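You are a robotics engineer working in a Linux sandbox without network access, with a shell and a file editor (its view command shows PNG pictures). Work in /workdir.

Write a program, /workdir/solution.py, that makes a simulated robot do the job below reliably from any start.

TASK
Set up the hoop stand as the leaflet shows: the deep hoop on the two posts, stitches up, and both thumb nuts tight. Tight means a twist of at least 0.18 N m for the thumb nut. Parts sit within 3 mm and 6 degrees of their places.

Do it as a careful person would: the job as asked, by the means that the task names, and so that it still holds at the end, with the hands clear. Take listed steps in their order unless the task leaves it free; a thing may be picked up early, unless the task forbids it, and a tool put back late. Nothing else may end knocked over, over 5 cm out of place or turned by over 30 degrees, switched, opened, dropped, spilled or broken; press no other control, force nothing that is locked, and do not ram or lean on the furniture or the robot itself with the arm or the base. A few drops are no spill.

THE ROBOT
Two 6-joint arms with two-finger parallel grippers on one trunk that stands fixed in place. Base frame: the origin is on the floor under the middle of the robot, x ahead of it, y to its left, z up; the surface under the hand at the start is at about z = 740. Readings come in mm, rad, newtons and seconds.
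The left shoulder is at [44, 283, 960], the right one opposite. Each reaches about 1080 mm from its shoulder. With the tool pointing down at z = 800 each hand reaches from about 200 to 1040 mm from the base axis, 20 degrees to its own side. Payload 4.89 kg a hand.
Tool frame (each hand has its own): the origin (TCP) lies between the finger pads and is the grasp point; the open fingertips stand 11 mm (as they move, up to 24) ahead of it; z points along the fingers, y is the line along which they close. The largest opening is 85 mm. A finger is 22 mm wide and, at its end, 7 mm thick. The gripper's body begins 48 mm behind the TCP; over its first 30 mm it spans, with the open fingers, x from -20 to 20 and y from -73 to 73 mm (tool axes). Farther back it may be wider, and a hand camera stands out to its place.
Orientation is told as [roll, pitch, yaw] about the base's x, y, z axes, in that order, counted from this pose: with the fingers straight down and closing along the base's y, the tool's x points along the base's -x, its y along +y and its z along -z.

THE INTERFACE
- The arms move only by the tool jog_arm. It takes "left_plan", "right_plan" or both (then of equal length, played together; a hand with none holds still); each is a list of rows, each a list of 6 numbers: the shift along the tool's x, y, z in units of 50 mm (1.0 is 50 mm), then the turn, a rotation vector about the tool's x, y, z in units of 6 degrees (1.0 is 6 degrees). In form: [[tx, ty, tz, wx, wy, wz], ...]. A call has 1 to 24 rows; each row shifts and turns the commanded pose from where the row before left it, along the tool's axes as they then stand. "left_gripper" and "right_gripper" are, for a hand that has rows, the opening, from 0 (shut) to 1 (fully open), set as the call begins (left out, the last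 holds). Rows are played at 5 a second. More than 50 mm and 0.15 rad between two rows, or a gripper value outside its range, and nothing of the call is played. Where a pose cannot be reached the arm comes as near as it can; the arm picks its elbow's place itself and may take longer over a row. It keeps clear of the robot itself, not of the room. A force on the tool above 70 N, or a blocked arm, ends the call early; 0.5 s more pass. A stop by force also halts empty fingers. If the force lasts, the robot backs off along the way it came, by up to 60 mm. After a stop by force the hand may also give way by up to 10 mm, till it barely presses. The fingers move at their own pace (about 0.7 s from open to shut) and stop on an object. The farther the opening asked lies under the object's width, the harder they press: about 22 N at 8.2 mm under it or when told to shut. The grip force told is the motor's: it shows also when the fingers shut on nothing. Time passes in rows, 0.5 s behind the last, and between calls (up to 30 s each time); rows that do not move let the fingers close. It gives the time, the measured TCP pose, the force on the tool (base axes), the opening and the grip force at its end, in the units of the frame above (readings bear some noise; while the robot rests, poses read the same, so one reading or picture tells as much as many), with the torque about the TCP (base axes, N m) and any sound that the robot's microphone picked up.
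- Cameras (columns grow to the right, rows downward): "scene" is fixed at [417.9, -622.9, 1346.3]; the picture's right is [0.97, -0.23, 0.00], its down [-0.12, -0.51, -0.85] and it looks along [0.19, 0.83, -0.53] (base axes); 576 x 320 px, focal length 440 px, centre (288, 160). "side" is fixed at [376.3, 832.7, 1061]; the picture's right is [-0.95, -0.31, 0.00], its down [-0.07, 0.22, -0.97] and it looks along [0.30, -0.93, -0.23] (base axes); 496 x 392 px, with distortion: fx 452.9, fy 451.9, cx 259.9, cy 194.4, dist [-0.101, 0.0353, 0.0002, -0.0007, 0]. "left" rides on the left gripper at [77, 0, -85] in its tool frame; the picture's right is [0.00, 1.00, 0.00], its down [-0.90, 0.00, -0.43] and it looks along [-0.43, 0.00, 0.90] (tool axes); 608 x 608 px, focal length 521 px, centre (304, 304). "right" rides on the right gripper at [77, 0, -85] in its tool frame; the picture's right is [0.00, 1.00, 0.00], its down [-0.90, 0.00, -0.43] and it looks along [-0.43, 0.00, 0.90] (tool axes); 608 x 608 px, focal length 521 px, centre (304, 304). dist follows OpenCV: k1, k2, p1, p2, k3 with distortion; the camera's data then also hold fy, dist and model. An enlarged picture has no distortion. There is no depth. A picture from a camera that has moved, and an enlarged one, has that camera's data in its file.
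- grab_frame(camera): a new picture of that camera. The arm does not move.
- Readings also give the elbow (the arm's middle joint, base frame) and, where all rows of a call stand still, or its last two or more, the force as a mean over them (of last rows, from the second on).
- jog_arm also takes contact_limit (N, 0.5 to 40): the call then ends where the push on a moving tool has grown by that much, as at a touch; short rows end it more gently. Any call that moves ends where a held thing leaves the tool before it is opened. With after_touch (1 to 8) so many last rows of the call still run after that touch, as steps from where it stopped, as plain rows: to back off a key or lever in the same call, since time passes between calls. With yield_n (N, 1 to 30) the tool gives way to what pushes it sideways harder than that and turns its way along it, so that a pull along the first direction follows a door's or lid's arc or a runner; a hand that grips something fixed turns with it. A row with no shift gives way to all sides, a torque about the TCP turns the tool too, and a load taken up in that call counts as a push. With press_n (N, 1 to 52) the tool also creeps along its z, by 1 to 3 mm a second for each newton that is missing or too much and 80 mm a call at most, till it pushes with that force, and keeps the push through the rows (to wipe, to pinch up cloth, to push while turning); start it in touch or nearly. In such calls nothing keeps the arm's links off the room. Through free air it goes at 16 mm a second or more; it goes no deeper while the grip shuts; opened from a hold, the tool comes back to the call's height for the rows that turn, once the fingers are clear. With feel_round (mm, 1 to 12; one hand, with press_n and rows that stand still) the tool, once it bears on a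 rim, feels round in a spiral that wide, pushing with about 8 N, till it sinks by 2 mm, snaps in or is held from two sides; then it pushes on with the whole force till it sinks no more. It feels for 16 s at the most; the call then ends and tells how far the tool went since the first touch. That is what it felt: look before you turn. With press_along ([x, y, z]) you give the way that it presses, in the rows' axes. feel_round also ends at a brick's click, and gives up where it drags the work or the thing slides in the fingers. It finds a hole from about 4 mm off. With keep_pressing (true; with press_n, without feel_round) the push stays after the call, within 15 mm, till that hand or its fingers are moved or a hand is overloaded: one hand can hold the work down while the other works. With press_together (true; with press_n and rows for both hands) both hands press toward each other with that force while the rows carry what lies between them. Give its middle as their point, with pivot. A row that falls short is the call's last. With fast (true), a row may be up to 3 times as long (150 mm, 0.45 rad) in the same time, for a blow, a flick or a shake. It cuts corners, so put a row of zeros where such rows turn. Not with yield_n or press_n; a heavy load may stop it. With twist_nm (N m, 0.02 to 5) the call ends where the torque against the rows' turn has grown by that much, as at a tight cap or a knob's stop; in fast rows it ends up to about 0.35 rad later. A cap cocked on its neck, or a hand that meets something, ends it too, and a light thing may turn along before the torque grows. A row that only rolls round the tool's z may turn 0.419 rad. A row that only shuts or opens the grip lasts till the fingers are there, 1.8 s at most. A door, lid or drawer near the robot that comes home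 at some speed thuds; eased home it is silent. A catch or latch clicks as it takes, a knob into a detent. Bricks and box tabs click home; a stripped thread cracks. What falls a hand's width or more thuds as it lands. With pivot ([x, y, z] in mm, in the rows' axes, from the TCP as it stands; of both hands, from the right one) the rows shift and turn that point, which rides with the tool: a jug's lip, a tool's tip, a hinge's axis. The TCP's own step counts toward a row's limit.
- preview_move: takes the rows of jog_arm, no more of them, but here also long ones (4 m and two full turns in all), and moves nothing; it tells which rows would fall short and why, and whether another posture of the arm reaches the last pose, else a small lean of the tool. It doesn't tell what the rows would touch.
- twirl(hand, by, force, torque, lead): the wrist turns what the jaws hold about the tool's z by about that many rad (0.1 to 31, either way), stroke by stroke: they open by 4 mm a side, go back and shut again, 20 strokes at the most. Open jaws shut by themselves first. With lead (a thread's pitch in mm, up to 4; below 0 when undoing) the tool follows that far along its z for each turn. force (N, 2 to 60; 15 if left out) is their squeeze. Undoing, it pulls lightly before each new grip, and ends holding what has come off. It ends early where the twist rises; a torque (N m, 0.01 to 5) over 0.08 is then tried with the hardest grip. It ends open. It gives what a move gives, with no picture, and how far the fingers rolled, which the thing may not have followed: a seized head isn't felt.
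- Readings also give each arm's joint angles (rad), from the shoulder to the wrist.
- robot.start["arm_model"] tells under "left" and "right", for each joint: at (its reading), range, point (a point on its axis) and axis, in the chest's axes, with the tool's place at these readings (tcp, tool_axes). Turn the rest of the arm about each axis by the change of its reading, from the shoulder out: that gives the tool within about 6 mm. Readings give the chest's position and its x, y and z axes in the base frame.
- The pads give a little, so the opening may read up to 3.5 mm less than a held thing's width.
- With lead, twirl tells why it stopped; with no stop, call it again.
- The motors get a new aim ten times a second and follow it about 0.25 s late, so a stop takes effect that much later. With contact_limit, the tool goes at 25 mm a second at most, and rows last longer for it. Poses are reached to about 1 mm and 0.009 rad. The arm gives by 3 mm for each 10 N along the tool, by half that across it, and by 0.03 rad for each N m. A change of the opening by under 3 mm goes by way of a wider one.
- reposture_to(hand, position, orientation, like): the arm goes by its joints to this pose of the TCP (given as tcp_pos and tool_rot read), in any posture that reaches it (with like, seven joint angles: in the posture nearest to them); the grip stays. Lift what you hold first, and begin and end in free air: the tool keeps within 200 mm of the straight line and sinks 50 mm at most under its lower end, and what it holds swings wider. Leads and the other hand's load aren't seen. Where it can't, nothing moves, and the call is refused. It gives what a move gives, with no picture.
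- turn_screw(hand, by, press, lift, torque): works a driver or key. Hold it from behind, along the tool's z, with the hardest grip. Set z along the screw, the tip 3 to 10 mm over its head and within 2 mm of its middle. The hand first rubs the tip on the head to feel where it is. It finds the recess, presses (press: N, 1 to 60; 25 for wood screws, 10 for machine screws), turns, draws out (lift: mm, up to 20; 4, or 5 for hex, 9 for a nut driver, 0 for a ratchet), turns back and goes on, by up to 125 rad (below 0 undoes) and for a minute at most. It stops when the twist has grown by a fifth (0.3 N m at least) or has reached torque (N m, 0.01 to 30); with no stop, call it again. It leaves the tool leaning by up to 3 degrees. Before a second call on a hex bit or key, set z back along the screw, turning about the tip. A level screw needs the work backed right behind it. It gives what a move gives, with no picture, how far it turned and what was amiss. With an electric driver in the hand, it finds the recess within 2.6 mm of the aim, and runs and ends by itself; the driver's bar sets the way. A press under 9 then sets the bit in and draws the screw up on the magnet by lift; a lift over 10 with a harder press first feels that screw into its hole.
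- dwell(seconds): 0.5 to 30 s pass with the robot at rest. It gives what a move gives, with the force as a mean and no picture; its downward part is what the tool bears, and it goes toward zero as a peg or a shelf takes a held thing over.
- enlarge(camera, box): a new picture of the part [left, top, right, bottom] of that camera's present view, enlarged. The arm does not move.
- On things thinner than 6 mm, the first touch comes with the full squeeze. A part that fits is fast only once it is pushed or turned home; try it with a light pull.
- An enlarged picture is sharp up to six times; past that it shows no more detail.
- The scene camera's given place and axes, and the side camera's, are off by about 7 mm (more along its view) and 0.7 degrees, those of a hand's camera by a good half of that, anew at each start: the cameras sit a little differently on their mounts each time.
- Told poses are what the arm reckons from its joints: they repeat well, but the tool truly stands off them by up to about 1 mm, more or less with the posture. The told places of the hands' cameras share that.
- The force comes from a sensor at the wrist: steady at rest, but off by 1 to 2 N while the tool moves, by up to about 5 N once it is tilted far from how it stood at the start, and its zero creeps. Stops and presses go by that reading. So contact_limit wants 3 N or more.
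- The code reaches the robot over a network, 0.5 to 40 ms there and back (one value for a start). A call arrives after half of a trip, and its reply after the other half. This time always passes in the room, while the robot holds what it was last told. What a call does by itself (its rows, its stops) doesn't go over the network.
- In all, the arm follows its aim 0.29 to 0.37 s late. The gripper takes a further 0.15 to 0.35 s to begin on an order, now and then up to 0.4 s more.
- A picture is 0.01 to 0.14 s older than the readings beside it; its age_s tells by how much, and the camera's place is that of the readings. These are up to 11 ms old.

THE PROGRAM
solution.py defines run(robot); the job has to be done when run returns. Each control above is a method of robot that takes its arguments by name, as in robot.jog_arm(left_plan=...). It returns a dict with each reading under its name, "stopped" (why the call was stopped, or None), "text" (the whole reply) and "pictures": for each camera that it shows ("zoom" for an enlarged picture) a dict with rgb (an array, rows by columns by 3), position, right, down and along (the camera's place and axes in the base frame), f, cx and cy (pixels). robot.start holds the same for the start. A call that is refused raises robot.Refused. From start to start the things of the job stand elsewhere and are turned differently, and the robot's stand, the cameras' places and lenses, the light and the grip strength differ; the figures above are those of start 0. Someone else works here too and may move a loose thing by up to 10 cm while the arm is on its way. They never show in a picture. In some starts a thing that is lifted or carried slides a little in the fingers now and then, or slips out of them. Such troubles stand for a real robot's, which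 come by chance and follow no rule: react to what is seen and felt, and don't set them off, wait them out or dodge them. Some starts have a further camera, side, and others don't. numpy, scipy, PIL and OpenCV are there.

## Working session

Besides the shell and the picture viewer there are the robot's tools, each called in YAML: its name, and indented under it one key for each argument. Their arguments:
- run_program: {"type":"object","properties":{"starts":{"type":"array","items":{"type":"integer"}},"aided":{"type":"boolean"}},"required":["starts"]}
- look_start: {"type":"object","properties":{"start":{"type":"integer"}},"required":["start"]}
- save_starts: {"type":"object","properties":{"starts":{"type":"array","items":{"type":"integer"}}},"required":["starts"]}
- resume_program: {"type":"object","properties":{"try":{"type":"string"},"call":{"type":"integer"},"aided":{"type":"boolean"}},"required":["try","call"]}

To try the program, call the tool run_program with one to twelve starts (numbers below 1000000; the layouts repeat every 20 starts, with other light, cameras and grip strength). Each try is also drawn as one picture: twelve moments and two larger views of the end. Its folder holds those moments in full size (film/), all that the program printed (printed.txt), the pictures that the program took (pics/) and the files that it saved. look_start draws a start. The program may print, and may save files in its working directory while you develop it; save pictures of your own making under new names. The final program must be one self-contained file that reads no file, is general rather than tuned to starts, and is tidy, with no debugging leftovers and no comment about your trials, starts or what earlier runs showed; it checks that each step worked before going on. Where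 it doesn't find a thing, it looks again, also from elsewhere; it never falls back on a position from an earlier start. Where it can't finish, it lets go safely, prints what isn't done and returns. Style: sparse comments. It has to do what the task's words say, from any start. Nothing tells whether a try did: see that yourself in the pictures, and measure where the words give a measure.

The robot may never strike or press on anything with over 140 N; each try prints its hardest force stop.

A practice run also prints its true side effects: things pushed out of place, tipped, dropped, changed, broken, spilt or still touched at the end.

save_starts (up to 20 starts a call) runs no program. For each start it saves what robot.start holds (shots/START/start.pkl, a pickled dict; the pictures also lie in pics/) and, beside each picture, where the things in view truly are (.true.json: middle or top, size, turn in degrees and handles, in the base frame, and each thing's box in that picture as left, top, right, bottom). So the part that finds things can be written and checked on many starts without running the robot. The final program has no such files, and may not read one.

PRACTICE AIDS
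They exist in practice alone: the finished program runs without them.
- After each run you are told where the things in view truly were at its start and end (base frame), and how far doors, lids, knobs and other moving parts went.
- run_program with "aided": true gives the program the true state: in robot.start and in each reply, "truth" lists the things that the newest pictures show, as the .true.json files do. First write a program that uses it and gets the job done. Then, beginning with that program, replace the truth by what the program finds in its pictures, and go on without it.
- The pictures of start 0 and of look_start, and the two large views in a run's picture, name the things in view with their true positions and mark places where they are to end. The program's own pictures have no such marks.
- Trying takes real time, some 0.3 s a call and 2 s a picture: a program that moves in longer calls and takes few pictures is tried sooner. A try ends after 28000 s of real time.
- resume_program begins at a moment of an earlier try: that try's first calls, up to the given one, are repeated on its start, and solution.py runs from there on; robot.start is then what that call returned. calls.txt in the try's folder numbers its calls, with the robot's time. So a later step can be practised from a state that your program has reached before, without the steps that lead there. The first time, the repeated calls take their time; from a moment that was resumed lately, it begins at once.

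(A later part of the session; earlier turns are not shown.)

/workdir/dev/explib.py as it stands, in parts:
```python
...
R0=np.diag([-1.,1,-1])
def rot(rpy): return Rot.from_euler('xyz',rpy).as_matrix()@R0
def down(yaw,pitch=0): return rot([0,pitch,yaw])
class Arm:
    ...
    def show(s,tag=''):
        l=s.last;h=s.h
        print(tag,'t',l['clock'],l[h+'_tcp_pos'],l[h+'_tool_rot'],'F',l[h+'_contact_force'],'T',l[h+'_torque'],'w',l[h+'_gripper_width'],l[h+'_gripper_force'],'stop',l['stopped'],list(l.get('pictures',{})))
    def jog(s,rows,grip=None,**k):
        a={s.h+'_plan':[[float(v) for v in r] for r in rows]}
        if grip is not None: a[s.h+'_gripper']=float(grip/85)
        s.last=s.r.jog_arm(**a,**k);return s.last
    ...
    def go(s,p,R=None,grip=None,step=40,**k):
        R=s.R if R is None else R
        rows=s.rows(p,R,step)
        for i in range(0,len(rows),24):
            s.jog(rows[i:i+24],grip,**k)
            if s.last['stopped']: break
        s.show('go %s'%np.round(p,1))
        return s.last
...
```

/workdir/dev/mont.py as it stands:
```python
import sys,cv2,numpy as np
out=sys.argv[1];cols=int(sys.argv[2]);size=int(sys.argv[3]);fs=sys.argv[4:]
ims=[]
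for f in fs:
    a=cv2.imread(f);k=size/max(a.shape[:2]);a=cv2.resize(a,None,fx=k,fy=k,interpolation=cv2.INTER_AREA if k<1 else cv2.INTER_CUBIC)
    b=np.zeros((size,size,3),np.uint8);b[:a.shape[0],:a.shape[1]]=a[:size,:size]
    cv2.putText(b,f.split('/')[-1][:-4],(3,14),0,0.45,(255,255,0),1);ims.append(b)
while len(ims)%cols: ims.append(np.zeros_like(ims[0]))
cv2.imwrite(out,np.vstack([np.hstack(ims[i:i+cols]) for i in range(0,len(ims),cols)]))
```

View /workdir/dev/v.png

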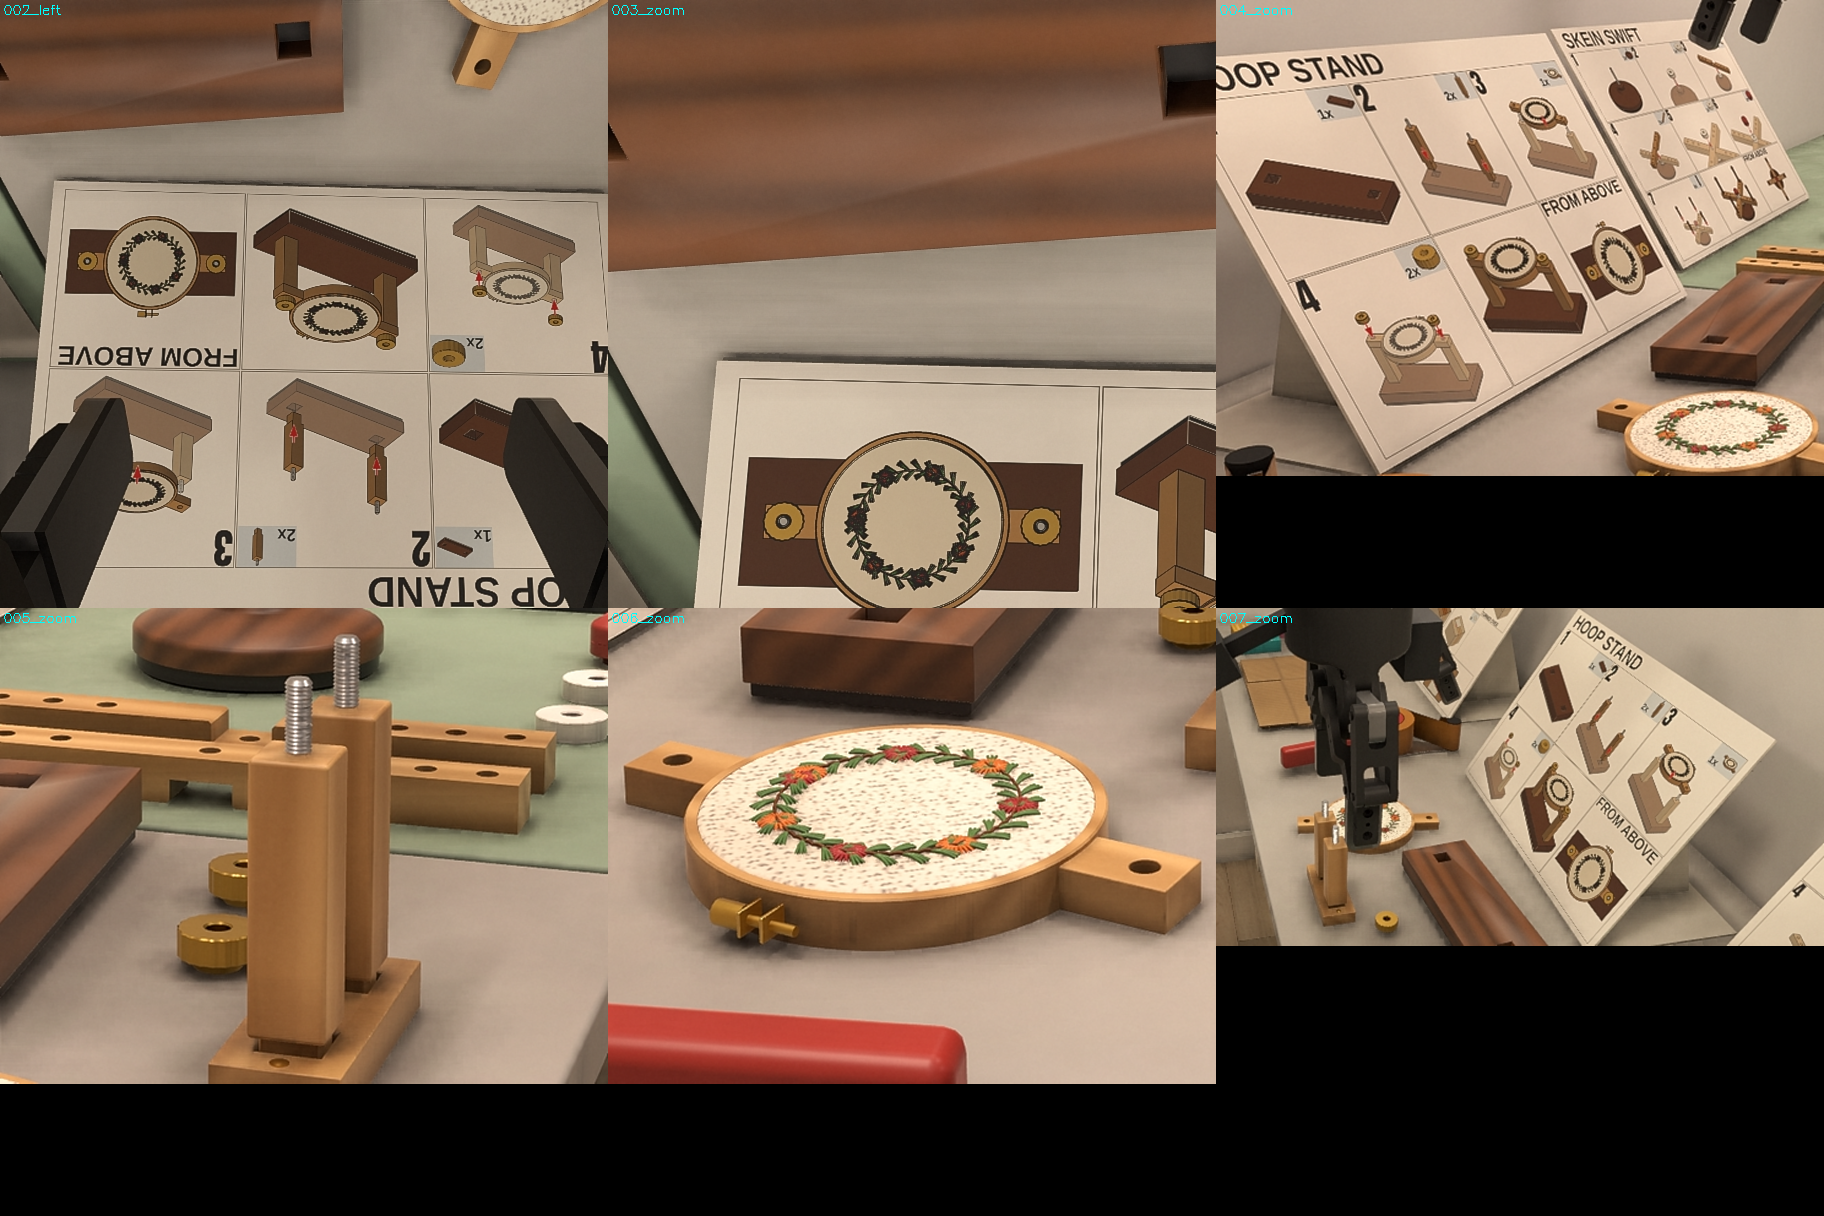

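View /workdir/dev/v2.png

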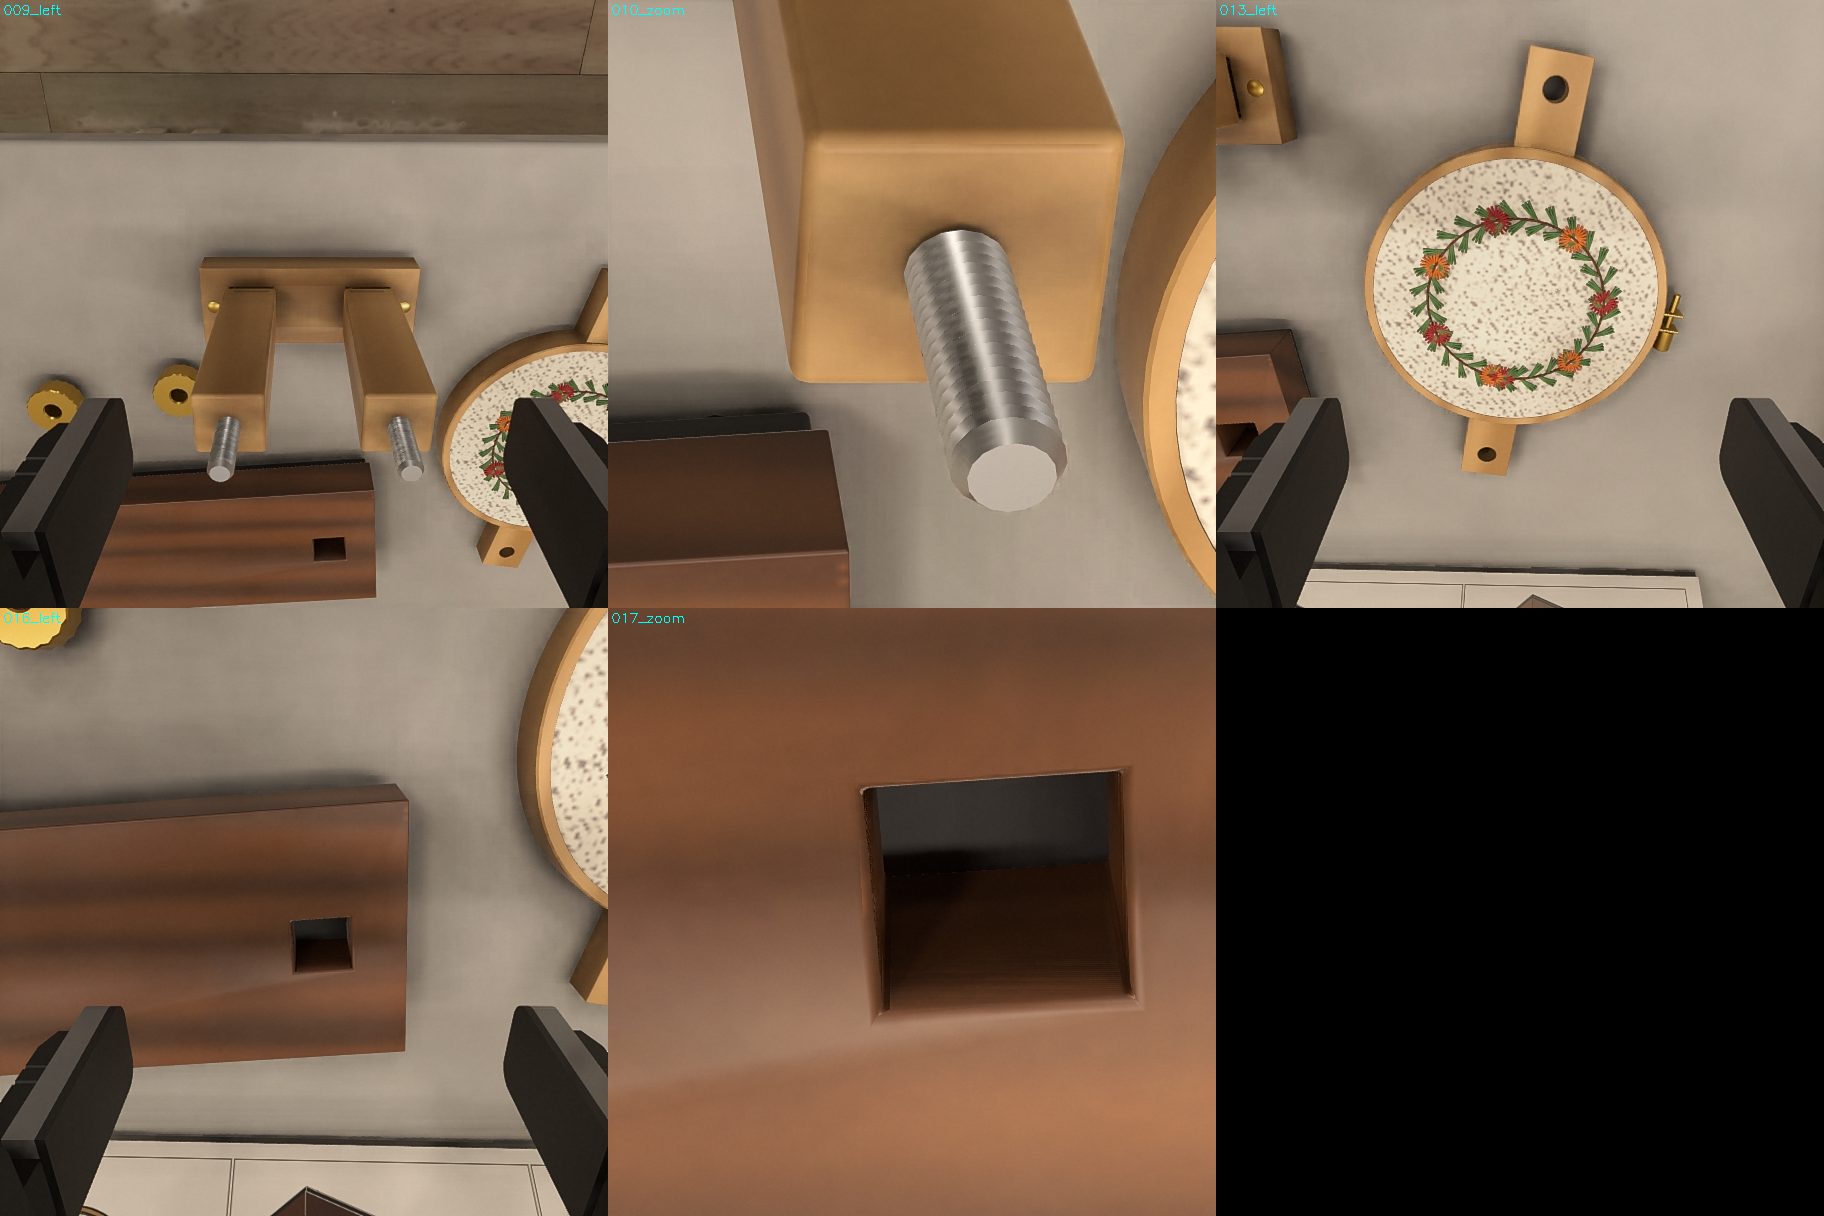

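```bash
cd /workdir; python3 - <<'E'
import pickle,numpy as np
import sys; sys.path.insert(0,'dev')
from explib import *
for s in range(20):
    d=pickle.load(open(f'shots/{s}/start.pkl','rb'))
    o=[]
    for h in('left','right'):
        c=d['pictures'][h];R=rot(d[h+'_tool_rot'])
        o+=[np.round(R.T@(c['position']-d[h+'_tcp_pos']),1),np.round(R.T@c['along'],3),c['f'],c['cx'],'dist' in c]
    if s<6 or o[2]!=521.3 or o[4] or o[9]: print(s,*o)
E
cat dev/explib.py > solution.py; cat >> solution.py <<'E'
def run(robot):
    L=Arm(robot,'left')
    log=[]
    def shot(A):
        r=robot.grab_frame(camera=A.h);c=r['pictures'][A.h]
        log.append((A.h,A.p,A.R,c))
        return r
    def look(A,P,yaw,pitch,dist):
        R=down(yaw,pitch)
        cam=np.array(P)-R@np.array([-0.43,0,0.903])*dist
        A.go(cam-R@[77,0,-85],R)
        A.jog([[0]*6]);A.show(' still')
        return shot(A)
    H=[663,236,756]
    r=look(L,H,0,0,330);print(r['text'],r.keys())
    look(L,H,0,0,220)
    look(L,H,0.9,0,220)
    look(L,H,-0.9,0,220)
    look(L,H,-1.57,0,220)
    look(L,H,0,0.44,230)
    look(L,H,0,-0.3,230)
    L.go([600,200,960],down(0))
    look(L,[575,90,840],0,0.44,200)
    look(L,[575,90,840],0,0,200)
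    look(L,[575,90,820],0,-0.7,220)
    look(L,[629,21,754],0,0.44,300)
    look(L,[733,15,770],0,0.44,280)
    look(L,[733,15,770],0,0,280)
    t=np.array([650,50,950.])
    for k in range(4): L.go(t,down(0))
    for k in range(6): L.jog([[0.004,0,0,0,0,0]]);L.show('x+.2')
    for k in range(6): L.jog([[-0.004,0,0,0,0,0]]);L.show('x-.2')
    for k in range(6): L.jog([[0,0.004,0,0,0,0]]);L.show('y+.2')
    for k in range(6): L.jog([[0,-0.004,0,0,0,0]]);L.show('y-.2')
    for k in range(4): L.jog([[0,0,0.1,0,0,0]]);L.show('z+5')
    for k in range(4): L.jog([[0,0,-0.1,0,0,0]]);L.show('z-5')
    L.last=robot.dwell(seconds=2);L.show('dwell')
    L.go([560,300,900],down(0))
    log.append(('side',L.p,L.R,robot.enlarge(camera='side',box=[60,0,360,300])['pictures']['zoom']))
    L.go([560,300,900],down(1.57),grip=42)
    log.append(('side',L.p,L.R,robot.enlarge(camera='side',box=[60,0,360,300])['pictures']['zoom']))
    print(robot.preview_move(left_plan=[[0,-10,0,0,0,0]]))
    print(robot.preview_move(left_plan=[[0,0,-1,0,0,0]]))
    pickle.dump(log,open('log.pkl','wb'))
E
```

```text
0 [ 76.5   0.6 -84.8] [-0.43   0.     0.903] 521.3 304.0 False [ 77.1   0.7 -84.3] [-0.43   0.001  0.903] 521.3 304.0 False
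1 [ 77.2   0.  -84.6] [-0.43   0.     0.903] 521.3 304.0 False [ 76.5  -0.3 -84.3] [-0.43   0.001  0.903] 521.3 304.0 False
2 [ 76.7  -0.4 -85.1] [-0.429  0.001  0.903] 521.3 304.0 False [ 76.2   0.2 -84.5] [-0.429 -0.     0.903] 521.3 304.0 False
3 [ 76.2  -0.1 -84.8] [-0.43  -0.     0.903] 521.3 304.0 False [ 76.1   0.3 -84.3] [-0.43  -0.001  0.903] 521.3 304.0 False
4 [ 77.3  -0.4 -84.7] [-0.431  0.     0.902] 521.3 304.0 False [ 76.8  -0.7 -84.4] [-0.431  0.     0.902] 521.3 304.0 False
5 [ 77.1  -0.4 -84.9] [-0.43   0.001  0.903] 521.3 304.0 False [ 76.7  -0.6 -84.6] [-0.43   0.     0.903] 521.3 304.0 False
```

run_program:
  starts: [0]
  aided: true

```text
start 0: the program ran to its end; ended at 77 s after 83 calls; force stops 0; side effects: none; picture: runs/003_start0/film.png
truly, at the start (base frame, mm): hoop stand base middle [733.0, 15.0, 755.0], turned -86.0 degrees; square post middle [575.0, 118.0, 803.0], turned -90.0 degrees; square post middle [575.0, 62.0, 803.0], turned -90.0 degrees; deep embroidery hoop middle [663.0, 236.0, 748.0], turned -10.0 degrees; thumb nut middle [629.0, 21.0, 747.0], turned 81.0 degrees; thumb nut middle [639.0, -48.0, 747.0], turned 84.0 degrees; bearing ring middle [565.0, -310.0, 745.0], turned -90.0 degrees; notched arm middle [690.0, -227.0, 750.0], turned 180.0 degrees; notched arm middle [690.0, -169.0, 750.0], turned -180.0 degrees; bearing ring middle [565.0, -380.0, 745.0], turned -90.0 degrees; swift knob middle [565.0, -453.0, 752.0], turned -90.0 degrees; swift foot middle [735.0, -395.0, 789.0], turned -90.0 degrees; red tape gun middle [714.0, 452.0, 769.0], turned 10.0 degrees
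truly, at the end (base frame, mm): hoop stand base middle [733.0, 15.0, 755.0], turned -86.0 degrees; square post middle [575.0, 118.0, 803.0], turned -90.0 degrees; square post middle [575.0, 62.0, 803.0], turned -90.0 degrees; deep embroidery hoop middle [663.0, 236.0, 748.0], turned -10.0 degrees; thumb nut middle [629.0, 21.0, 747.0], turned 81.0 degrees; thumb nut middle [639.0, -48.0, 747.0], turned 84.0 degrees; red tape gun middle [714.0, 452.0, 769.0], turned 10.0 degrees; bearing ring middle [565.0, -310.0, 745.0], turned -90.0 degrees; notched arm middle [690.0, -227.0, 750.0], turned 180.0 degrees; notched arm middle [690.0, -169.0, 750.0], turned -180.0 degrees; bearing ring middle [565.0, -380.0, 745.0], turned -90.0 degrees; brown carton back bottom flap middle [586.0, 660.0, 751.0], turned to 0.0 degrees (shut 90.0, open 0.0); brown carton back wall middle [670.0, 660.0, 751.0], turned to 178.0 degrees (shut 90.0, open 0.0); swift knob middle [565.0, -453.0, 752.0], turned -90.0 degrees; hoop stand leaflet middle [942.0, 130.0, 873.0], turned -92.0 degrees; swift foot middle [735.0, -395.0, 789.0], turned -90.0 degrees
truly, parts that move: brown carton back wall turns from 90 (shut) to 0 (open) degrees: 178 at the start, 178 to 178 on the way, 178 at the end; brown carton back bottom flap turns from 90 (shut) to 0 (open) degrees: 0 at the start, 0 to 0 on the way, 0 at the end
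s in reach': '', 'truth': [{'name': 'hoop stand base', 'centre': [733.0, 15.0, 755.0], 'size': [230.0, 90.0, 30.0], 'yaw': -86.0, 'tilt': 0, 'foot_top_z': [740.0, 770.0]}, {'name': 'square post', 'centre': [575.0, 118.0, 803.0], 'size': [24.0, 24.0, 127.0], 'yaw': -90.0, 'tilt': 0, 'foot_top_z': [740.0, 867.0]}, {'name': 'square post', 'centre': [575.0, 62.0, 803.0], 'size': [24.0, 24.0, 127.0], 'yaw': -90.0, 'tilt': 0, 'foot_top_z': [740.0, 867.0]}, {'name': 'deep embroidery hoop', 'centre': [663.0, 236.0, 748.0], 'size': [202.0, 143.0, 17.0], 'yaw': -10.0, 'tilt': 0, 'foot_top_z': [740.0, 757.0]}, {'name': 'thumb nut', 'centre': [629.0, 21.0, 747.0], 'size': [28.0, 27.0, 14.0], 'yaw': 81.0, 'tilt': 0, 'foot_top_z': [740.0, 754.0]}, {'name': 'thumb nut', 'centre': [639.0, -48.0, 747.0], 'size': [28.0, 27.0, 14.0], 'yaw': 84.0, 'tilt': 0, 'foot_top_z': [740.0, 754.0]}, {'name': 'red tape gun', 'centre': [714.0, 452.0, 769.0], 'size': [307.0, 125.0, 58.0], 'yaw': 10.0, 'tilt': 0, 'foot_top_z': [740.0, 798.0], 'handles': [[625.0, 419.0, 769.0]]}, {'name': 'bearing ring', 'centre': [565.0, -310.0, 745.0], 'size': [32.0, 30.0, 10.0], 'yaw': -90.0, 'tilt': 0, 'foot_top_z': [740.0, 750.0]}, {'name': 'notched arm', 'centre': [690.0, -227.0, 750.0], 'size': [260.0, 26.0, 20.0], 'yaw': 180.0, 'tilt': 0, 'foot_top_z': [740.0, 760.0]}, {'name': 'notched arm', 'centre': [690.0, -169.0, 750.0], 'size': [260.0, 26.0, 20.0], 'yaw': -180.0, 'tilt': 180, 'foot_top_z': [740.0, 760.0]}, {'name': 'bearing ring', 'centre': [565.0, -380.0, 745.0], 'size': [32.0, 30.0, 10.0], 'yaw': -90.0, 'tilt': 0, 'foot_top_z': [740.0, 750.0]}, {'name': 'brown carton back bottom flap', 'centre': [586.0, 660.0, 751.0], 'handles': [[559.0, 628.0, 751.0]], 'moves': 'turns', 'axis': [0.0, -1.0, 0.0], 'pivot': [622.0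, 660.0, 751.0], 'now': 0.0, 'shut_open': [90.0, 0.0]}, {'name': 'brown carton back wall', 'centre': [670.0, 660.0, 751.0], 'moves': 'turns', 'axis': [-1.0, 0.0, 0.0], 'pivot': [670.0, 560.0, 749.0], 'now': 178.0, 'shut_open': [90.0, 0.0]}, {'name': 'swift knob', 'centre': [565.0, -453.0, 752.0], 'size': [30.0, 30.0, 25.0], 'yaw': -90.0, 'tilt': 0, 'foot_top_z': [740.0, 765.0]}, {'name': 'hoop stand leaflet', 'centre': [942.0, 130.0, 873.0], 'size': [420.0, 193.0, 265.0], 'yaw': -92.0, 'tilt': 0, 'foot_top_z': [740.0, 1005.0]}, {'name': 'swift foot', 'centre': [735.0, -395.0, 789.0], 'size': [124.0, 124.0, 99.0], 'yaw': -90.0, 'tilt': 0, 'foot_top_z': [740.0, 839.0]}], 'pictures': {}}
```

```bash
cd /workdir; cut -c1-330 runs/003_start0/printed.txt | sed 's/ T \[.*\] w.*stop None \[\]//' ; ls runs/003_start0; python3 dev/mont.py dev/v.png 2 608 $(ls runs/003_start0/pics/*zoom.png)
```

```text
go [598.1 236.  969. ] t 1.5 [598.1, 236.3, 968.7] [0.0, 0.003, 0.0] F [-0.4, 0.9, -0.1]
 still t 2.4 [597.8, 236.4, 968.8] [0.0, 0.0, 0.0] F [-0.6, 1.1, 0.4]
taken dict_keys(['stopped', 'text', 'taken', 'truth', 'pictures'])
go [645.4 236.  869.7] t 3.7 [645.3, 235.5, 870.0] [0.0, 0.003, 0.0] F [-0.3, 0.9, -0.6]
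 still t 4.6 [645.3, 235.5, 870.2] [0.0, 0.0, 0.0] F [0.6, 0.7, -0.1]
go [652.1 222.2 869.7] t 6.7 [652.3, 222.6, 869.6] [0.002, -0.002, 0.897] F [0.0, 1.2, -0.3]
 still t 7.5 [652.4, 222.6, 869.7] [0.002, -0.002, 0.896] F [0.4, 1.3, -0.7]
go [652.1 249.8 869.7] t 10.8 [652.2, 249.5, 869.3] [-0.004, -0.002, -0.899] F [-0.5, 0.3, 0.6]
 still t 11.7 [652.0, 249.6, 869.2] [-0.004, -0.002, -0.897] F [0.0, 0.6, 0.4]
go [663.  253.6 869.7] t 13.4 [662.8, 253.6, 869.4] [0.0, 0.005, -1.574] F [-0.7, 0.4, -0.1]
 still t 14.3 [662.8, 253.5, 869.6] [0.0, 0.005, -1.572] F [-0.6, 1.3, -0.1]
go [695.4 236.  876.3] t 17.4 [695.0, 236.2, 876.2] [-0.002, 0.442, 0.005] F [0.0, 1.8, -0.1]
 still t 18.3 [695.0, 236.4, 876.2] [-0.003, 0.442, 0.004] F [0.1, 1.8, -0.8]
go [605.8 236.  866.7] t 20.2 [605.9, 235.9, 867.2] [0.0, -0.305, -0.002] F [0.8, -0.1, -0.1]
 still t 21.0 [606.1, 235.8, 867.2] [-0.002, -0.304, -0.002] F [0.5, 0.5, 0.4]
go [600 200 960] t 22.3 [600.1, 200.2, 959.4] [0.002, -0.002, -0.002] F [0.5, 1.1, 0.1]
go [607.6  90.  930.3] t 23.8 [607.2, 89.5, 930.7] [0.007, 0.441, 0.005] F [0.0, 0.4, -0.4]
 still t 24.7 [607.3, 89.6, 930.6] [0.002, 0.445, 0.002] F [-0.1, 0.9, -0.4]
go [566.   90.  935.6] t 26.2 [566.1, 90.2, 936.1] [-0.002, -0.002, 0.002] F [0.6, 0.5, -0.2]
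 still t 27.1 [565.9, 90.2, 936.1] [0.0, -0.002, 0.002] F [0.3, 1.4, 0.3]
go [488.3  90.  895.6] t 28.8 [488.8, 89.9, 895.0] [-0.004, -0.7, 0.0] F [1.2, 0.6, 0.5]
 still t 29.6 [488.8, 89.7, 894.9] [-0.002, -0.7, -0.002] F [0.9, 0.5, 1.1]
go [661.1  21.  944.3] t 32.1 [661.5, 21.6, 944.9] [-0.002, 0.44, 0.0] F [0.4, 0.7, -0.1]
 still t 33.0 [661.5, 21.7, 944.5] [-0.001, 0.441, 0.0] F [-0.2, 0.6, 0.0]
go [765.2  15.  940.3] t 34.4 [742.5, 16.3, 941.2] [-0.002, 0.436, 0.0] F [-0.4, 0.7, -0.2]
 still t 35.3 [742.4, 16.4, 941.0] [-0.002, 0.436, 0.0] F [-0.3, 0.9, -0.3]
go [689.6  15.  937.8] t 36.9 [690.5, 15.5, 937.3] [0.0, 0.004, 0.002] F [1.3, 1.3, -0.2]
 still t 37.8 [689.7, 15.6, 938.0] [0.002, 0.002, 0.0] F [0.6, 1.0, -0.1]
go [650.  50. 950.] t 38.9 [649.8, 50.3, 949.6] [-0.002, -0.002, 0.0] F [-0.4, 0.8, -0.8]
go [650.  50. 950.] t 39.8 [649.8, 50.1, 949.5] [0.0, 0.0, 0.0] F [0.4, 0.6, -0.6]
go [650.  50. 950.] t 40.6 [650.9, 49.8, 950.5] [0.0, 0.0, 0.0] F [-0.1, 0.3, -0.7]
go [650.  50. 950.] t 41.5 [650.1, 50.4, 950.6] [0.0, 0.0, 0.0] F [0.8, 1.0, 0.2]
x+.2 t 42.4 [650.1, 50.4, 950.4] [0.0, 0.0, 0.0] F [0.5, 1.1, -0.1]
x+.2 t 43.3 [649.0, 50.5, 950.6] [0.0, 0.0, 0.0] F [0.9, 1.2, 0.5]
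x+.2 t 44.1 [649.0, 50.5, 950.6] [0.0, 0.0, 0.0] F [1.0, 1.2, -0.1]
x+.2 t 45.0 [649.0, 50.5, 950.5] [0.0, 0.0, 0.0] F [0.6, 1.5, -0.3]
x+.2 t 45.9 [649.0, 50.5, 950.6] [0.0, 0.0, 0.0] F [0.8, 1.2, -0.4]
x+.2 t 46.8 [648.7, 49.2, 950.2] [0.0, 0.0, 0.0] F [0.7, 1.1, -0.6]
x-.2 t 47.6 [648.7, 49.2, 950.2] [0.0, 0.0, 0.0] F [1.1, 0.8, -0.2]
x-.2 t 48.5 [648.7, 49.2, 950.2] [0.0, 0.0, 0.0] F [1.3, 0.6, -0.3]
x-.2 t 49.4 [648.7, 49.2, 950.2] [0.0, 0.0, 0.0] F [1.3, 0.8, -0.4]
x-.2 t 50.3 [648.7, 49.2, 950.2] [0.0, 0.0, 0.0] F [1.3, 0.8, -0.3]
x-.2 t 51.2 [648.7, 49.2, 950.2] [0.0, 0.0, 0.0] F [0.9, 0.9, -0.5]
x-.2 t 52.0 [650.1, 50.1, 950.3] [0.0, 0.0, 0.0] F [0.1, 0.1, 0.0]
y+.2 t 52.9 [650.1, 50.1, 950.4] [0.0, 0.0, 0.0] F [0.3, 0.1, -0.2]
y+.2 t 53.8 [650.1, 50.1, 950.4] [0.0, 0.0, 0.0] F [0.5, -0.3, -0.3]
y+.2 t 54.7 [650.1, 50.1, 950.4] [0.0, 0.0, 0.0] F [0.2, -0.2, -0.3]
y+.2 t 55.5 [650.1, 50.1, 950.4] [0.0, 0.0, 0.0] F [0.1, -0.2, -0.1]
y+.2 t 56.4 [650.1, 50.1, 950.4] [0.0, 0.0, 0.0] F [0.1, -0.1, -0.2]
y+.2 t 57.3 [649.5, 51.2, 950.6] [0.0, 0.0, 0.0] F [0.1, 0.8, -0.1]
y-.2 t 58.2 [649.4, 51.1, 950.5] [0.0, 0.0, 0.0] F [-0.1, 1.2, -0.2]
y-.2 t 59.0 [649.4, 51.1, 950.6] [0.0, 0.0, 0.0] F [0.1, 1.1, -0.4]
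y-.2 t 59.9 [649.4, 51.1, 950.5] [0.0, 0.0, 0.0] F [0.5, 0.8, -0.6]
y-.2 t 60.8 [648.9, 50.0, 950.7] [0.0, 0.0, 0.0] F [0.6, 1.3, 0.1]
y-.2 t 61.7 [648.9, 50.0, 950.6] [0.0, 0.0, 0.0] F [0.1, 1.0, -0.1]
y-.2 t 62.6 [648.9, 50.0, 950.7] [0.0, 0.0, 0.0] F [0.2, 0.8, 0.0]
z+5 t 63.4 [649.2, 49.9, 945.3] [0.0, 0.0, 0.0] F [-0.3, 1.3, 0.9]
z+5 t 64.3 [649.2, 50.0, 940.3] [0.0, 0.0, 0.0] F [0.7, 1.0, 0.3]
z+5 t 65.2 [649.1, 50.1, 935.4] [0.0, 0.0, 0.0] F [-0.2, 0.9, 0.8]
z+5 t 66.1 [649.4, 50.0, 930.2] [0.0, 0.0, 0.0] F [0.2, 1.8, -0.6]
z-5 t 67.0 [649.2, 49.9, 935.1] [0.0, 0.0, 0.0] F [-0.6, 1.2, -0.5]
z-5 t 67.8 [649.7, 49.9, 940.2] [0.0, 0.0, 0.0] F [-0.3, 0.9, 0.1]
z-5 t 68.7 [650.0, 50.0, 945.2] [0.0, 0.0, 0.0] F [0.5, 1.2, 0.1]
z-5 t 69.6 [649.5, 49.9, 950.4] [0.0, 0.0, 0.0] F [0.1, 1.2, -0.1]
dwell t 72.1 [649.5, 49.9, 950.2] [0.0, 0.0, 0.0] F [-0.1, 0.9, -0.3]
go [560 300 900] t 74.2 [559.7, 299.9, 899.7] [-0.003, -0.002, 0.0] F [0.6, 1.0, 0.8]
go [560 300 900] t 77.2 [559.8, 299.6, 899.7] [0.0, -0.002, 1.571] F [0.4, 1.0, 0.1]
{'stopped': None, 'text': 'left hand would fall short: row 1 (row 1: joint 3 at its end (1 is at the shoulder); short by 101.0 mm and 0.0 rad; no clear posture reaches the last pose from here)', 'left hand would fall short': 'row 1 (row 1: joint 3 at its end (1 is at the shoulder); short by 101.0 mm and 0.0 rad; no clear posture
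{'stopped': None, 'text': 'every row is in reach', 'every row is in reach': '', 'truth': [{'name': 'hoop stand base', 'centre': [733.0, 15.0, 755.0], 'size': [230.0, 90.0, 30.0], 'yaw': -86.0, 'tilt': 0, 'foot_top_z': [740.0, 770.0]}, {'name': 'square post', 'centre': [575.0, 118.0, 803.0], 'size': [24.0, 24.0, 127.0], 'yaw': -9
calls.txt
film
film.png
log.pkl
pics
printed.txt
solution.py
```

View /workdir/dev/v.png

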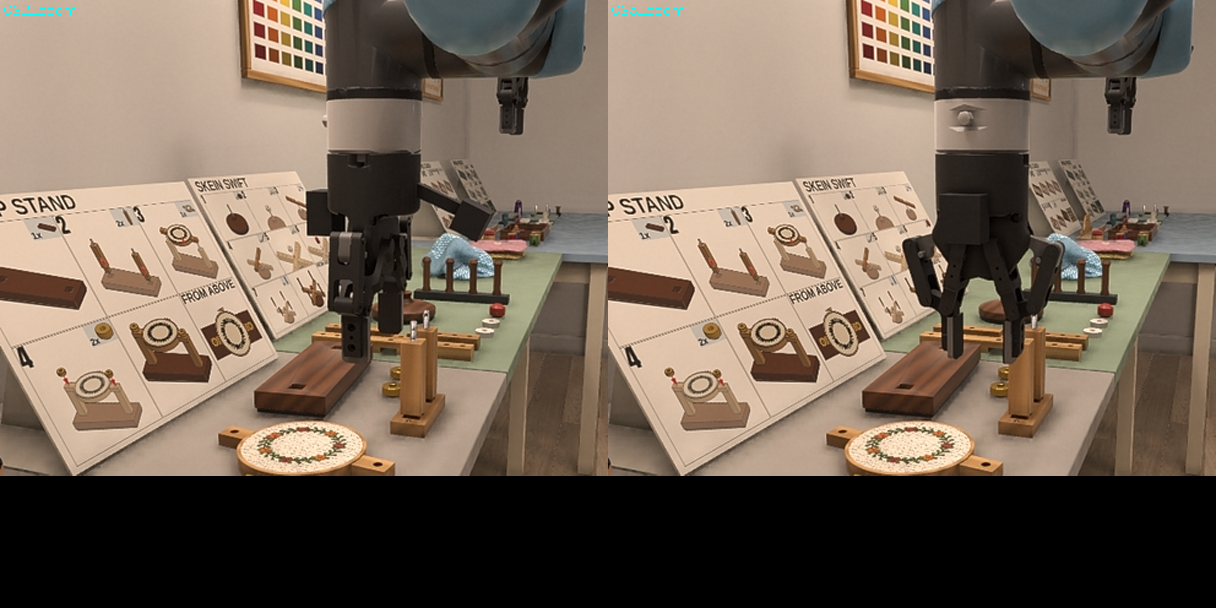

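```bash
cd /workdir; cat > dev/cal0.py <<'E'
import pickle,numpy as np,cv2,sys
from scipy.optimize import least_squares
sys.path.insert(0,'dev')
from explib import *
log=pickle.load(open('runs/003_start0/log.pkl','rb'))
for h,p,R,c in log[:13]:
    C=np.stack([c['right'],c['down'],c['along']],1)
    a=np.radians(25.47)
    M=np.array([[0,1,0],[-np.cos(a),0,-np.sin(a)],[-np.sin(a),0,np.cos(a)]]).T
    print(np.round(R.T@(c['position']-p),2),np.round(Rot.from_matrix(R.T@C@M.T).as_rotvec()*1000,1))
E
python3 dev/cal0.py
cat dev/explib.py > solution.py; cat >> solution.py <<'E'
def run(robot):
    L=Arm(robot,'left')
    log=[]
    def shot(tag):
        c=robot.grab_frame(camera='left')['pictures']['left']
        log.append((tag,L.p,L.R,c,L.last['left_joint angles']))
    L.go([663,236,815],down(0))
    L.jog([[0]*6]);shot([0,0,0])
    for d,n in (([.3,0,0],8),([-.3,0,0],5),([0,.3,0],8),([0,-.3,0],5),([2,0,0],2),([0,2,0],2),([-2,0,0],2),([0,-2,0],2),([0,0,-5],2),([0,0,5],2)):
        for k in range(n): L.jog([list(np.array(d)/50)+[0,0,0]]);shot(d)
    pickle.dump(log,open('log.pkl','wb'))
E
```

```text
[ 76.6   0.3 -84.8] [-0.4  0.3  0.8]
[ 76.7   0.3 -84.5] [-0.3  0.6  0.8]
[ 76.53   0.15 -84.85] [-0.1  0.8  0.8]
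[ 77.11   0.32 -84.76] [-0.3  1.   1.1]
[ 77.22   0.21 -84.71] [0.3 0.7 0.3]
[ 76.79   0.38 -85.13] [ 0.1 -1.2  0.1]
[ 76.47   0.13 -84.99] [-1.4  0.7  0.1]
[ 76.56   0.44 -85.03] [-0.2 -0.4 -0.3]
[ 76.63   0.45 -84.75] [-0.1  0.6  1.1]
[ 76.67   0.2  -84.85] [-1.1  0.8 -0.2]
[ 76.45   0.62 -84.89] [ 0.7  0.8 -0.2]
[ 76.57   0.73 -84.8 ] [ 0.2  1.1 -0.3]
[ 7.667e+01 -3.000e-02 -8.485e+01] [ 0.3  0.8 -0.1]
```

run_program:
  starts: [0]
  aided: true

```text
start 0: the program ran to its end; ended at 37 s after 79 calls; force stops 0; side effects: none; picture: runs/004_start0/film.png
truly, at the start (base frame, mm): hoop stand base middle [733.0, 15.0, 755.0], turned -86.0 degrees; square post middle [575.0, 118.0, 803.0], turned -90.0 degrees; square post middle [575.0, 62.0, 803.0], turned -90.0 degrees; deep embroidery hoop middle [663.0, 236.0, 748.0], turned -10.0 degrees; thumb nut middle [629.0, 21.0, 747.0], turned 81.0 degrees; thumb nut middle [639.0, -48.0, 747.0], turned 84.0 degrees; bearing ring middle [565.0, -310.0, 745.0], turned -90.0 degrees; notched arm middle [690.0, -227.0, 750.0], turned 180.0 degrees; notched arm middle [690.0, -169.0, 750.0], turned -180.0 degrees; bearing ring middle [565.0, -380.0, 745.0], turned -90.0 degrees; swift knob middle [565.0, -453.0, 752.0], turned -90.0 degrees; swift foot middle [735.0, -395.0, 789.0], turned -90.0 degrees; red tape gun middle [714.0, 452.0, 769.0], turned 10.0 degrees
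truly, at the end (base frame, mm): hoop stand base middle [733.0, 15.0, 755.0], turned -86.0 degrees; square post middle [575.0, 118.0, 803.0], turned -90.0 degrees; square post middle [575.0, 62.0, 803.0], turned -90.0 degrees; deep embroidery hoop middle [719.0, 215.0, 748.0], turned -13.0 degrees; thumb nut middle [629.0, 21.0, 747.0], turned 81.0 degrees; thumb nut middle [639.0, -48.0, 747.0], turned 84.0 degrees; red tape gun middle [714.0, 452.0, 769.0], turned 10.0 degrees; hoop stand leaflet middle [942.0, 130.0, 873.0], turned -92.0 degrees; bearing ring middle [565.0, -310.0, 745.0], turned -90.0 degrees; notched arm middle [690.0, -227.0, 750.0], turned 180.0 degrees; notched arm middle [690.0, -169.0, 750.0], turned -180.0 degrees; bearing ring middle [565.0, -380.0, 745.0], turned -90.0 degrees; swift knob middle [565.0, -453.0, 752.0], turned -90.0 degrees; brown carton back wall middle [670.0, 660.0, 751.0], turned to 178.0 degrees (shut 90.0, open 0.0); swift foot middle [735.0, -395.0, 789.0], turned -90.0 degrees; brown carton back bottom flap middle [586.0, 660.0, 751.0], turned to 0.0 degrees (shut 90.0, open 0.0)
truly, parts that move: brown carton back wall turns from 90 (shut) to 0 (open) degrees: 178 at the start, 178 to 178 on the way, 178 at the end; brown carton back bottom flap turns from 90 (shut) to 0 (open) degrees: 0 at the start, 0 to 0 on the way, 0 at the end
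go [663 236 815] t 2.3 [662.9, 236.5, 815.0] [0.0, 0.003, 0.0] F [-0.2, 0.6, -0.4] T [-0.09, -0.04, 0.01] w 85.3 0.0 stop None []
```

```bash
cd /workdir; cat > dev/mot.py <<'E'
import pickle,numpy as np,cv2,sys
sys.path.insert(0,'dev')
from explib import *
np.set_printoptions(suppress=True,precision=2,linewidth=200,floatmode='fixed',sign=' ')
log=pickle.load(open(sys.argv[1],'rb'))
c0=log[0][3]
g=lambda c:cv2.cvtColor(c['rgb'],cv2.COLOR_RGB2GRAY)
def plane(c,uv,z):
    d=c['along']+np.outer((uv[:,0]+.5-c['cx'])/c['f'],c['right'])+np.outer((uv[:,1]+.5-c['cy'])/c['f'],c['down'])
    return c['position']+d*((z-c['position'][2])/d[:,2])[:,None]
p0=cv2.goodFeaturesToTrack(g(c0),1500,0.01,5)[:,0]
X=plane(c0,p0,756)
ok=(np.linalg.norm(X[:,:2]-[719,215],axis=1)<58)&((p0[:,1]<385)|(abs(p0[:,0]-318)<170))
p0=p0[ok];X=X[ok];print(len(X))
K=np.array([[c0['f'],0,303.5],[0,c0['f'],303.5],[0,0,1]])
C0=np.stack([c0['right'],c0['down'],c0['along']],1)
off=C0.T@(log[0][1]-c0['position'])
cmd=np.zeros(3)
for d,p,R,c,q in log:
    cmd+=R0@d
    p1,st,_=cv2.calcOpticalFlowPyrLK(g(c0),g(c),p0,None)
    _,rv,tv,inl=cv2.solvePnPRansac(X-c0['position'],p1,K,None,cv2.Rodrigues(C0.T)[0],np.zeros((3,1)),True,reprojectionError=1)
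    C=cv2.Rodrigues(rv)[0].T;pos=-C@tv[:,0]+c0['position']
    Ct=np.stack([c['right'],c['down'],c['along']],1)
    print(cmd,'read',p-log[0][1],'cam',c['position']+Ct@off-log[0][1],'seen',pos+C@off-log[0][1],Rot.from_matrix(C@C0.T).as_rotvec()*1e3,np.round((np.array(q)-log[0][4])*1000).astype(int))
E
python3 dev/mot.py runs/004_start0/log.pkl
```

```text
866
[ 0.00  0.00  0.00] read [ 0.00  0.00  0.00] cam [-0.01 -0.00  0.01] seen [-0.01 -0.00  0.02] [-0.02  0.08  0.03] [ 0  0  0  0  0  0  0]
[-0.30  0.00  0.00] read [ 0.00  0.00  0.00] cam [-0.02 -0.00 -0.00] seen [ 0.87  0.04  0.25] [-0.36 14.54 -1.33] [ 0  0  0  0  0  0  0]
[-0.60  0.00  0.00] read [ 0.00  0.00  0.00] cam [-0.02  0.01 -0.00] seen [ 0.71 -0.04  0.36] [ 0.98 12.86 -0.67] [ 0  0  0  0  0  0  0]
[-0.90  0.00  0.00] read [ 0.00  0.00  0.00] cam [-0.02  0.01 -0.00] seen [-0.09  0.01  0.02] [-0.06 -0.50  0.05] [ 0  0  0  0  0  0  0]
[-1.20  0.00  0.00] read [-1.20  0.30  0.10] cam [-1.02  0.21  0.40] seen [-0.07  0.10  0.35] [  1.92  15.06   0.48] [ 0 -2  0  3  2  0  0]
[-1.50  0.00  0.00] read [-1.10  0.30  0.00] cam [-0.94  0.22  0.28] seen [-0.29  0.22  0.17] [ 0.11 10.95 -0.30] [ 0 -2  0  3  2  0  0]
[-1.80  0.00  0.00] read [-1.10  0.30  0.00] cam [-0.94  0.21  0.28] seen [-0.34  0.25  0.14] [-0.23 10.04 -0.54] [ 0 -2  0  3  2  0  0]
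[-2.10  0.00  0.00] read [-1.90 -0.30  0.30] cam [-2.02 -0.29  0.30] seen [-0.80 -0.55  0.47] [  1.02  20.32   0.59] [ 2 -4  0  5  2  0  2]
[-2.40  0.00  0.00] read [-1.90 -0.10  0.10] cam [-1.94 -0.09  0.18] seen [-1.35 -0.35  0.16] [ 1.71  9.04  1.30] [ 2 -2  0  5  2  0  2]
[-2.10  0.00  0.00] read [-1.90 -0.20  0.20] cam [-1.94 -0.09  0.18] seen [-2.17 -0.28 -0.14] [ 0.81 -4.91  0.52] [ 2 -2  0  5  2  0  2]
[-1.80  0.00  0.00] read [-1.90 -0.10  0.20] cam [-1.94 -0.07  0.18] seen [-1.83 -0.24 -0.03] [ 0.34  0.59  0.37] [ 2 -2  0  5  2  0  2]
[-1.50  0.00  0.00] read [-1.30 -0.60  0.00] cam [-1.16 -0.28  0.05] seen [-0.53 -0.40 -0.02] [-0.06  5.82 -0.26] [ 2  0  0  2  0  0  2]
[-1.20  0.00  0.00] read [-1.40 -0.50  0.20] cam [-1.33 -0.18  0.18] seen [-1.02 -0.37  0.13] [ 0.64  1.88  0.29] [ 2 -2  0  2  0  0  2]
[-0.90  0.00  0.00] read [-1.40 -0.50  0.10] cam [-1.33 -0.18  0.18] seen [-1.47 -0.35 -0.07] [ 0.26 -5.53  0.08] [ 2 -2  0  2  0  0  2]
[-0.90  0.30  0.00] read [-1.40 -0.50  0.10] cam [-1.33 -0.18  0.08] seen [ 0.05 -0.30  0.38] [-0.28 19.30 -0.76] [ 2 -2  0  2  0  0  2]
[-0.90  0.60  0.00] read [-0.80  0.60  0.20] cam [-0.91  0.73  0.10] seen [-0.03  0.66  0.25] [ 0.15 13.91 -0.28] [ 0 -2  0  3  2  0  0]
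[-0.90  0.90  0.00] read [-0.80  0.60  0.30] cam [-0.91  0.73  0.20] seen [ 1.69  0.90  1.04] [-1.83 42.60 -4.63] [ 0 -2  0  3  0  0  0]
[-0.90  1.20  0.00] read [-0.80  0.60  0.20] cam [-0.91  0.74  0.20] seen [ 28.07   1.08   5.37] [ -5.05 463.12  -4.67] [ 0 -2  0  3  2  0  0]
[-0.90  1.50  0.00] read [-0.70  1.30  0.10] cam [-0.75  1.72  0.18] seen [-0.35  1.63  0.03] [-0.78  4.90 -1.03] [-1 -2  0  3  2  0 -1]
[-0.90  1.80  0.00] read [-0.70  1.10  0.10] cam [-0.74  1.52  0.18] seen [ 0.01  1.28  0.20] [-0.39 12.03 -0.59] [-1 -2  0  3  2  0 -1]
[-0.90  2.10  0.00] read [-0.50  2.00  0.00] cam [-0.50  2.12  0.21] seen [-0.46  2.12 -0.03] [ 0.80  0.34 -0.00] [-3 -2  0  3  2  0 -3]
[-0.90  2.40  0.00] read [-0.50  1.80  0.10] cam [-0.49  1.92  0.22] seen [ 0.71  1.74  0.64] [ 2.21 22.34 -0.22] [-1 -2  0  3  2  0 -1]
[-0.90  2.10  0.00] read [-0.60  1.80  0.00] cam [-0.59  1.92  0.22] seen [-0.18  1.84  0.14] [ 0.45  6.63  0.10] [-1 -2  0  3  2  0 -1]
[-0.90  1.80  0.00] read [-0.50  1.80  0.00] cam [-0.59  1.92  0.22] seen [ 1.90  1.94  0.97] [ 0.17 41.10 -3.06] [-1 -2  0  3  2  0 -1]
[-0.90  1.50  0.00] read [-0.50  1.80  0.10] cam [-0.49  1.92  0.22] seen [ 0.30  1.84  0.28] [ 0.67 13.89 -0.35] [-1 -2  0  3  2  0 -1]
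[-0.90  1.20  0.00] read [-0.70  0.90  0.30] cam [-1.12  0.90  0.10] seen [-0.60  0.88  0.05] [ 0.05  2.69 -0.60] [ 0 -2  0  3  0  0  0]
[-0.90  0.90  0.00] read [-0.70  0.90  0.30] cam [-1.12  0.89  0.10] seen [-1.39  0.95 -0.22] [ -0.79 -10.00  -0.69] [ 0 -2  0  3  0  0  0]
[-2.90  0.90  0.00] read [-2.70  0.40  0.20] cam [-2.78  0.55  0.22] seen [-1.15  0.43  0.94] [ 0.73 28.11 -3.22] [ 0 -6  0  9  4  0  0]
[-4.90  0.90  0.00] read [-4.70  1.40  0.20] cam [-4.89  1.10  0.13] seen [-2.40  1.17  0.86] [-0.12 37.20 -1.00] [ 0 -9  0 16  7  0  0]
[-4.90  2.90  0.00] read [-4.50  2.60  0.00] cam [-4.30  2.58  0.20] seen [-3.82  2.12  0.26] [  1.29  11.49   0.65] [-3 -9  0 16  7  0 -3]
[-4.90  4.90  0.00] read [-4.70  4.70  0.10] cam [-4.82  5.11  0.20] seen [-3.43  4.79  0.50] [ 1.94 22.81 -0.51] [ -7 -11   0  19   9   0  -7]
[-2.90  4.90  0.00] read [-3.00  4.40  0.10] cam [-2.84  4.62  0.47] seen [-1.27  4.67  0.59] [-1.13 27.47 -1.74] [-7 -7  0 12  6  0 -7]
[-0.90  4.90  0.00] read [-0.90  4.90 -0.10] cam [-0.67  4.89  0.34] seen [-0.96  5.16 -0.16] [-1.39 -2.96 -1.40] [-7 -4  0  7  2  0 -7]
[-0.90  2.90  0.00] read [-0.40  2.90  0.20] cam [-0.34  2.95  0.28] seen [ 0.34  3.00  0.13] [-0.61  8.71 -0.93] [-3 -2  0  2  0  0 -3]
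[-0.90  0.90  0.00] read [-0.60  1.00  0.20] cam [-0.84  0.90  0.28] seen [-0.14  0.72  0.21] [ 2.57  8.29  0.93] [ 0 -2  0  2  0  0  0]
[-0.90  0.90  5.00] read [-0.80  0.50  5.20] cam [-0.83  0.84  5.08] seen [-0.65  0.74  5.05] [ 0.66  1.80  0.48] [  0  -9   0   0 -10   0   0]
[-0.90  0.90 10.00] read [-0.70  0.50 10.10] cam [-0.92  0.69 10.30] seen [  0.30   0.60  10.37] [  2.64  12.77   2.02] [  0 -18   0  -4 -21   0   0]
[-0.90  0.90  5.00] read [-0.80  0.70  5.30] cam [-0.94  0.81  5.37] seen [-1.11  0.80  5.17] [-0.14 -5.59  0.21] [  0  -9   0  -2 -10   0   0]
[-0.90  0.90  0.00] read [-0.60  0.70  0.10] cam [-0.73  0.82  0.08] seen [-0.44  0.71  0.18] [ 0.61  4.09  0.34] [ 0 -2  0  2  0  0  0]
```

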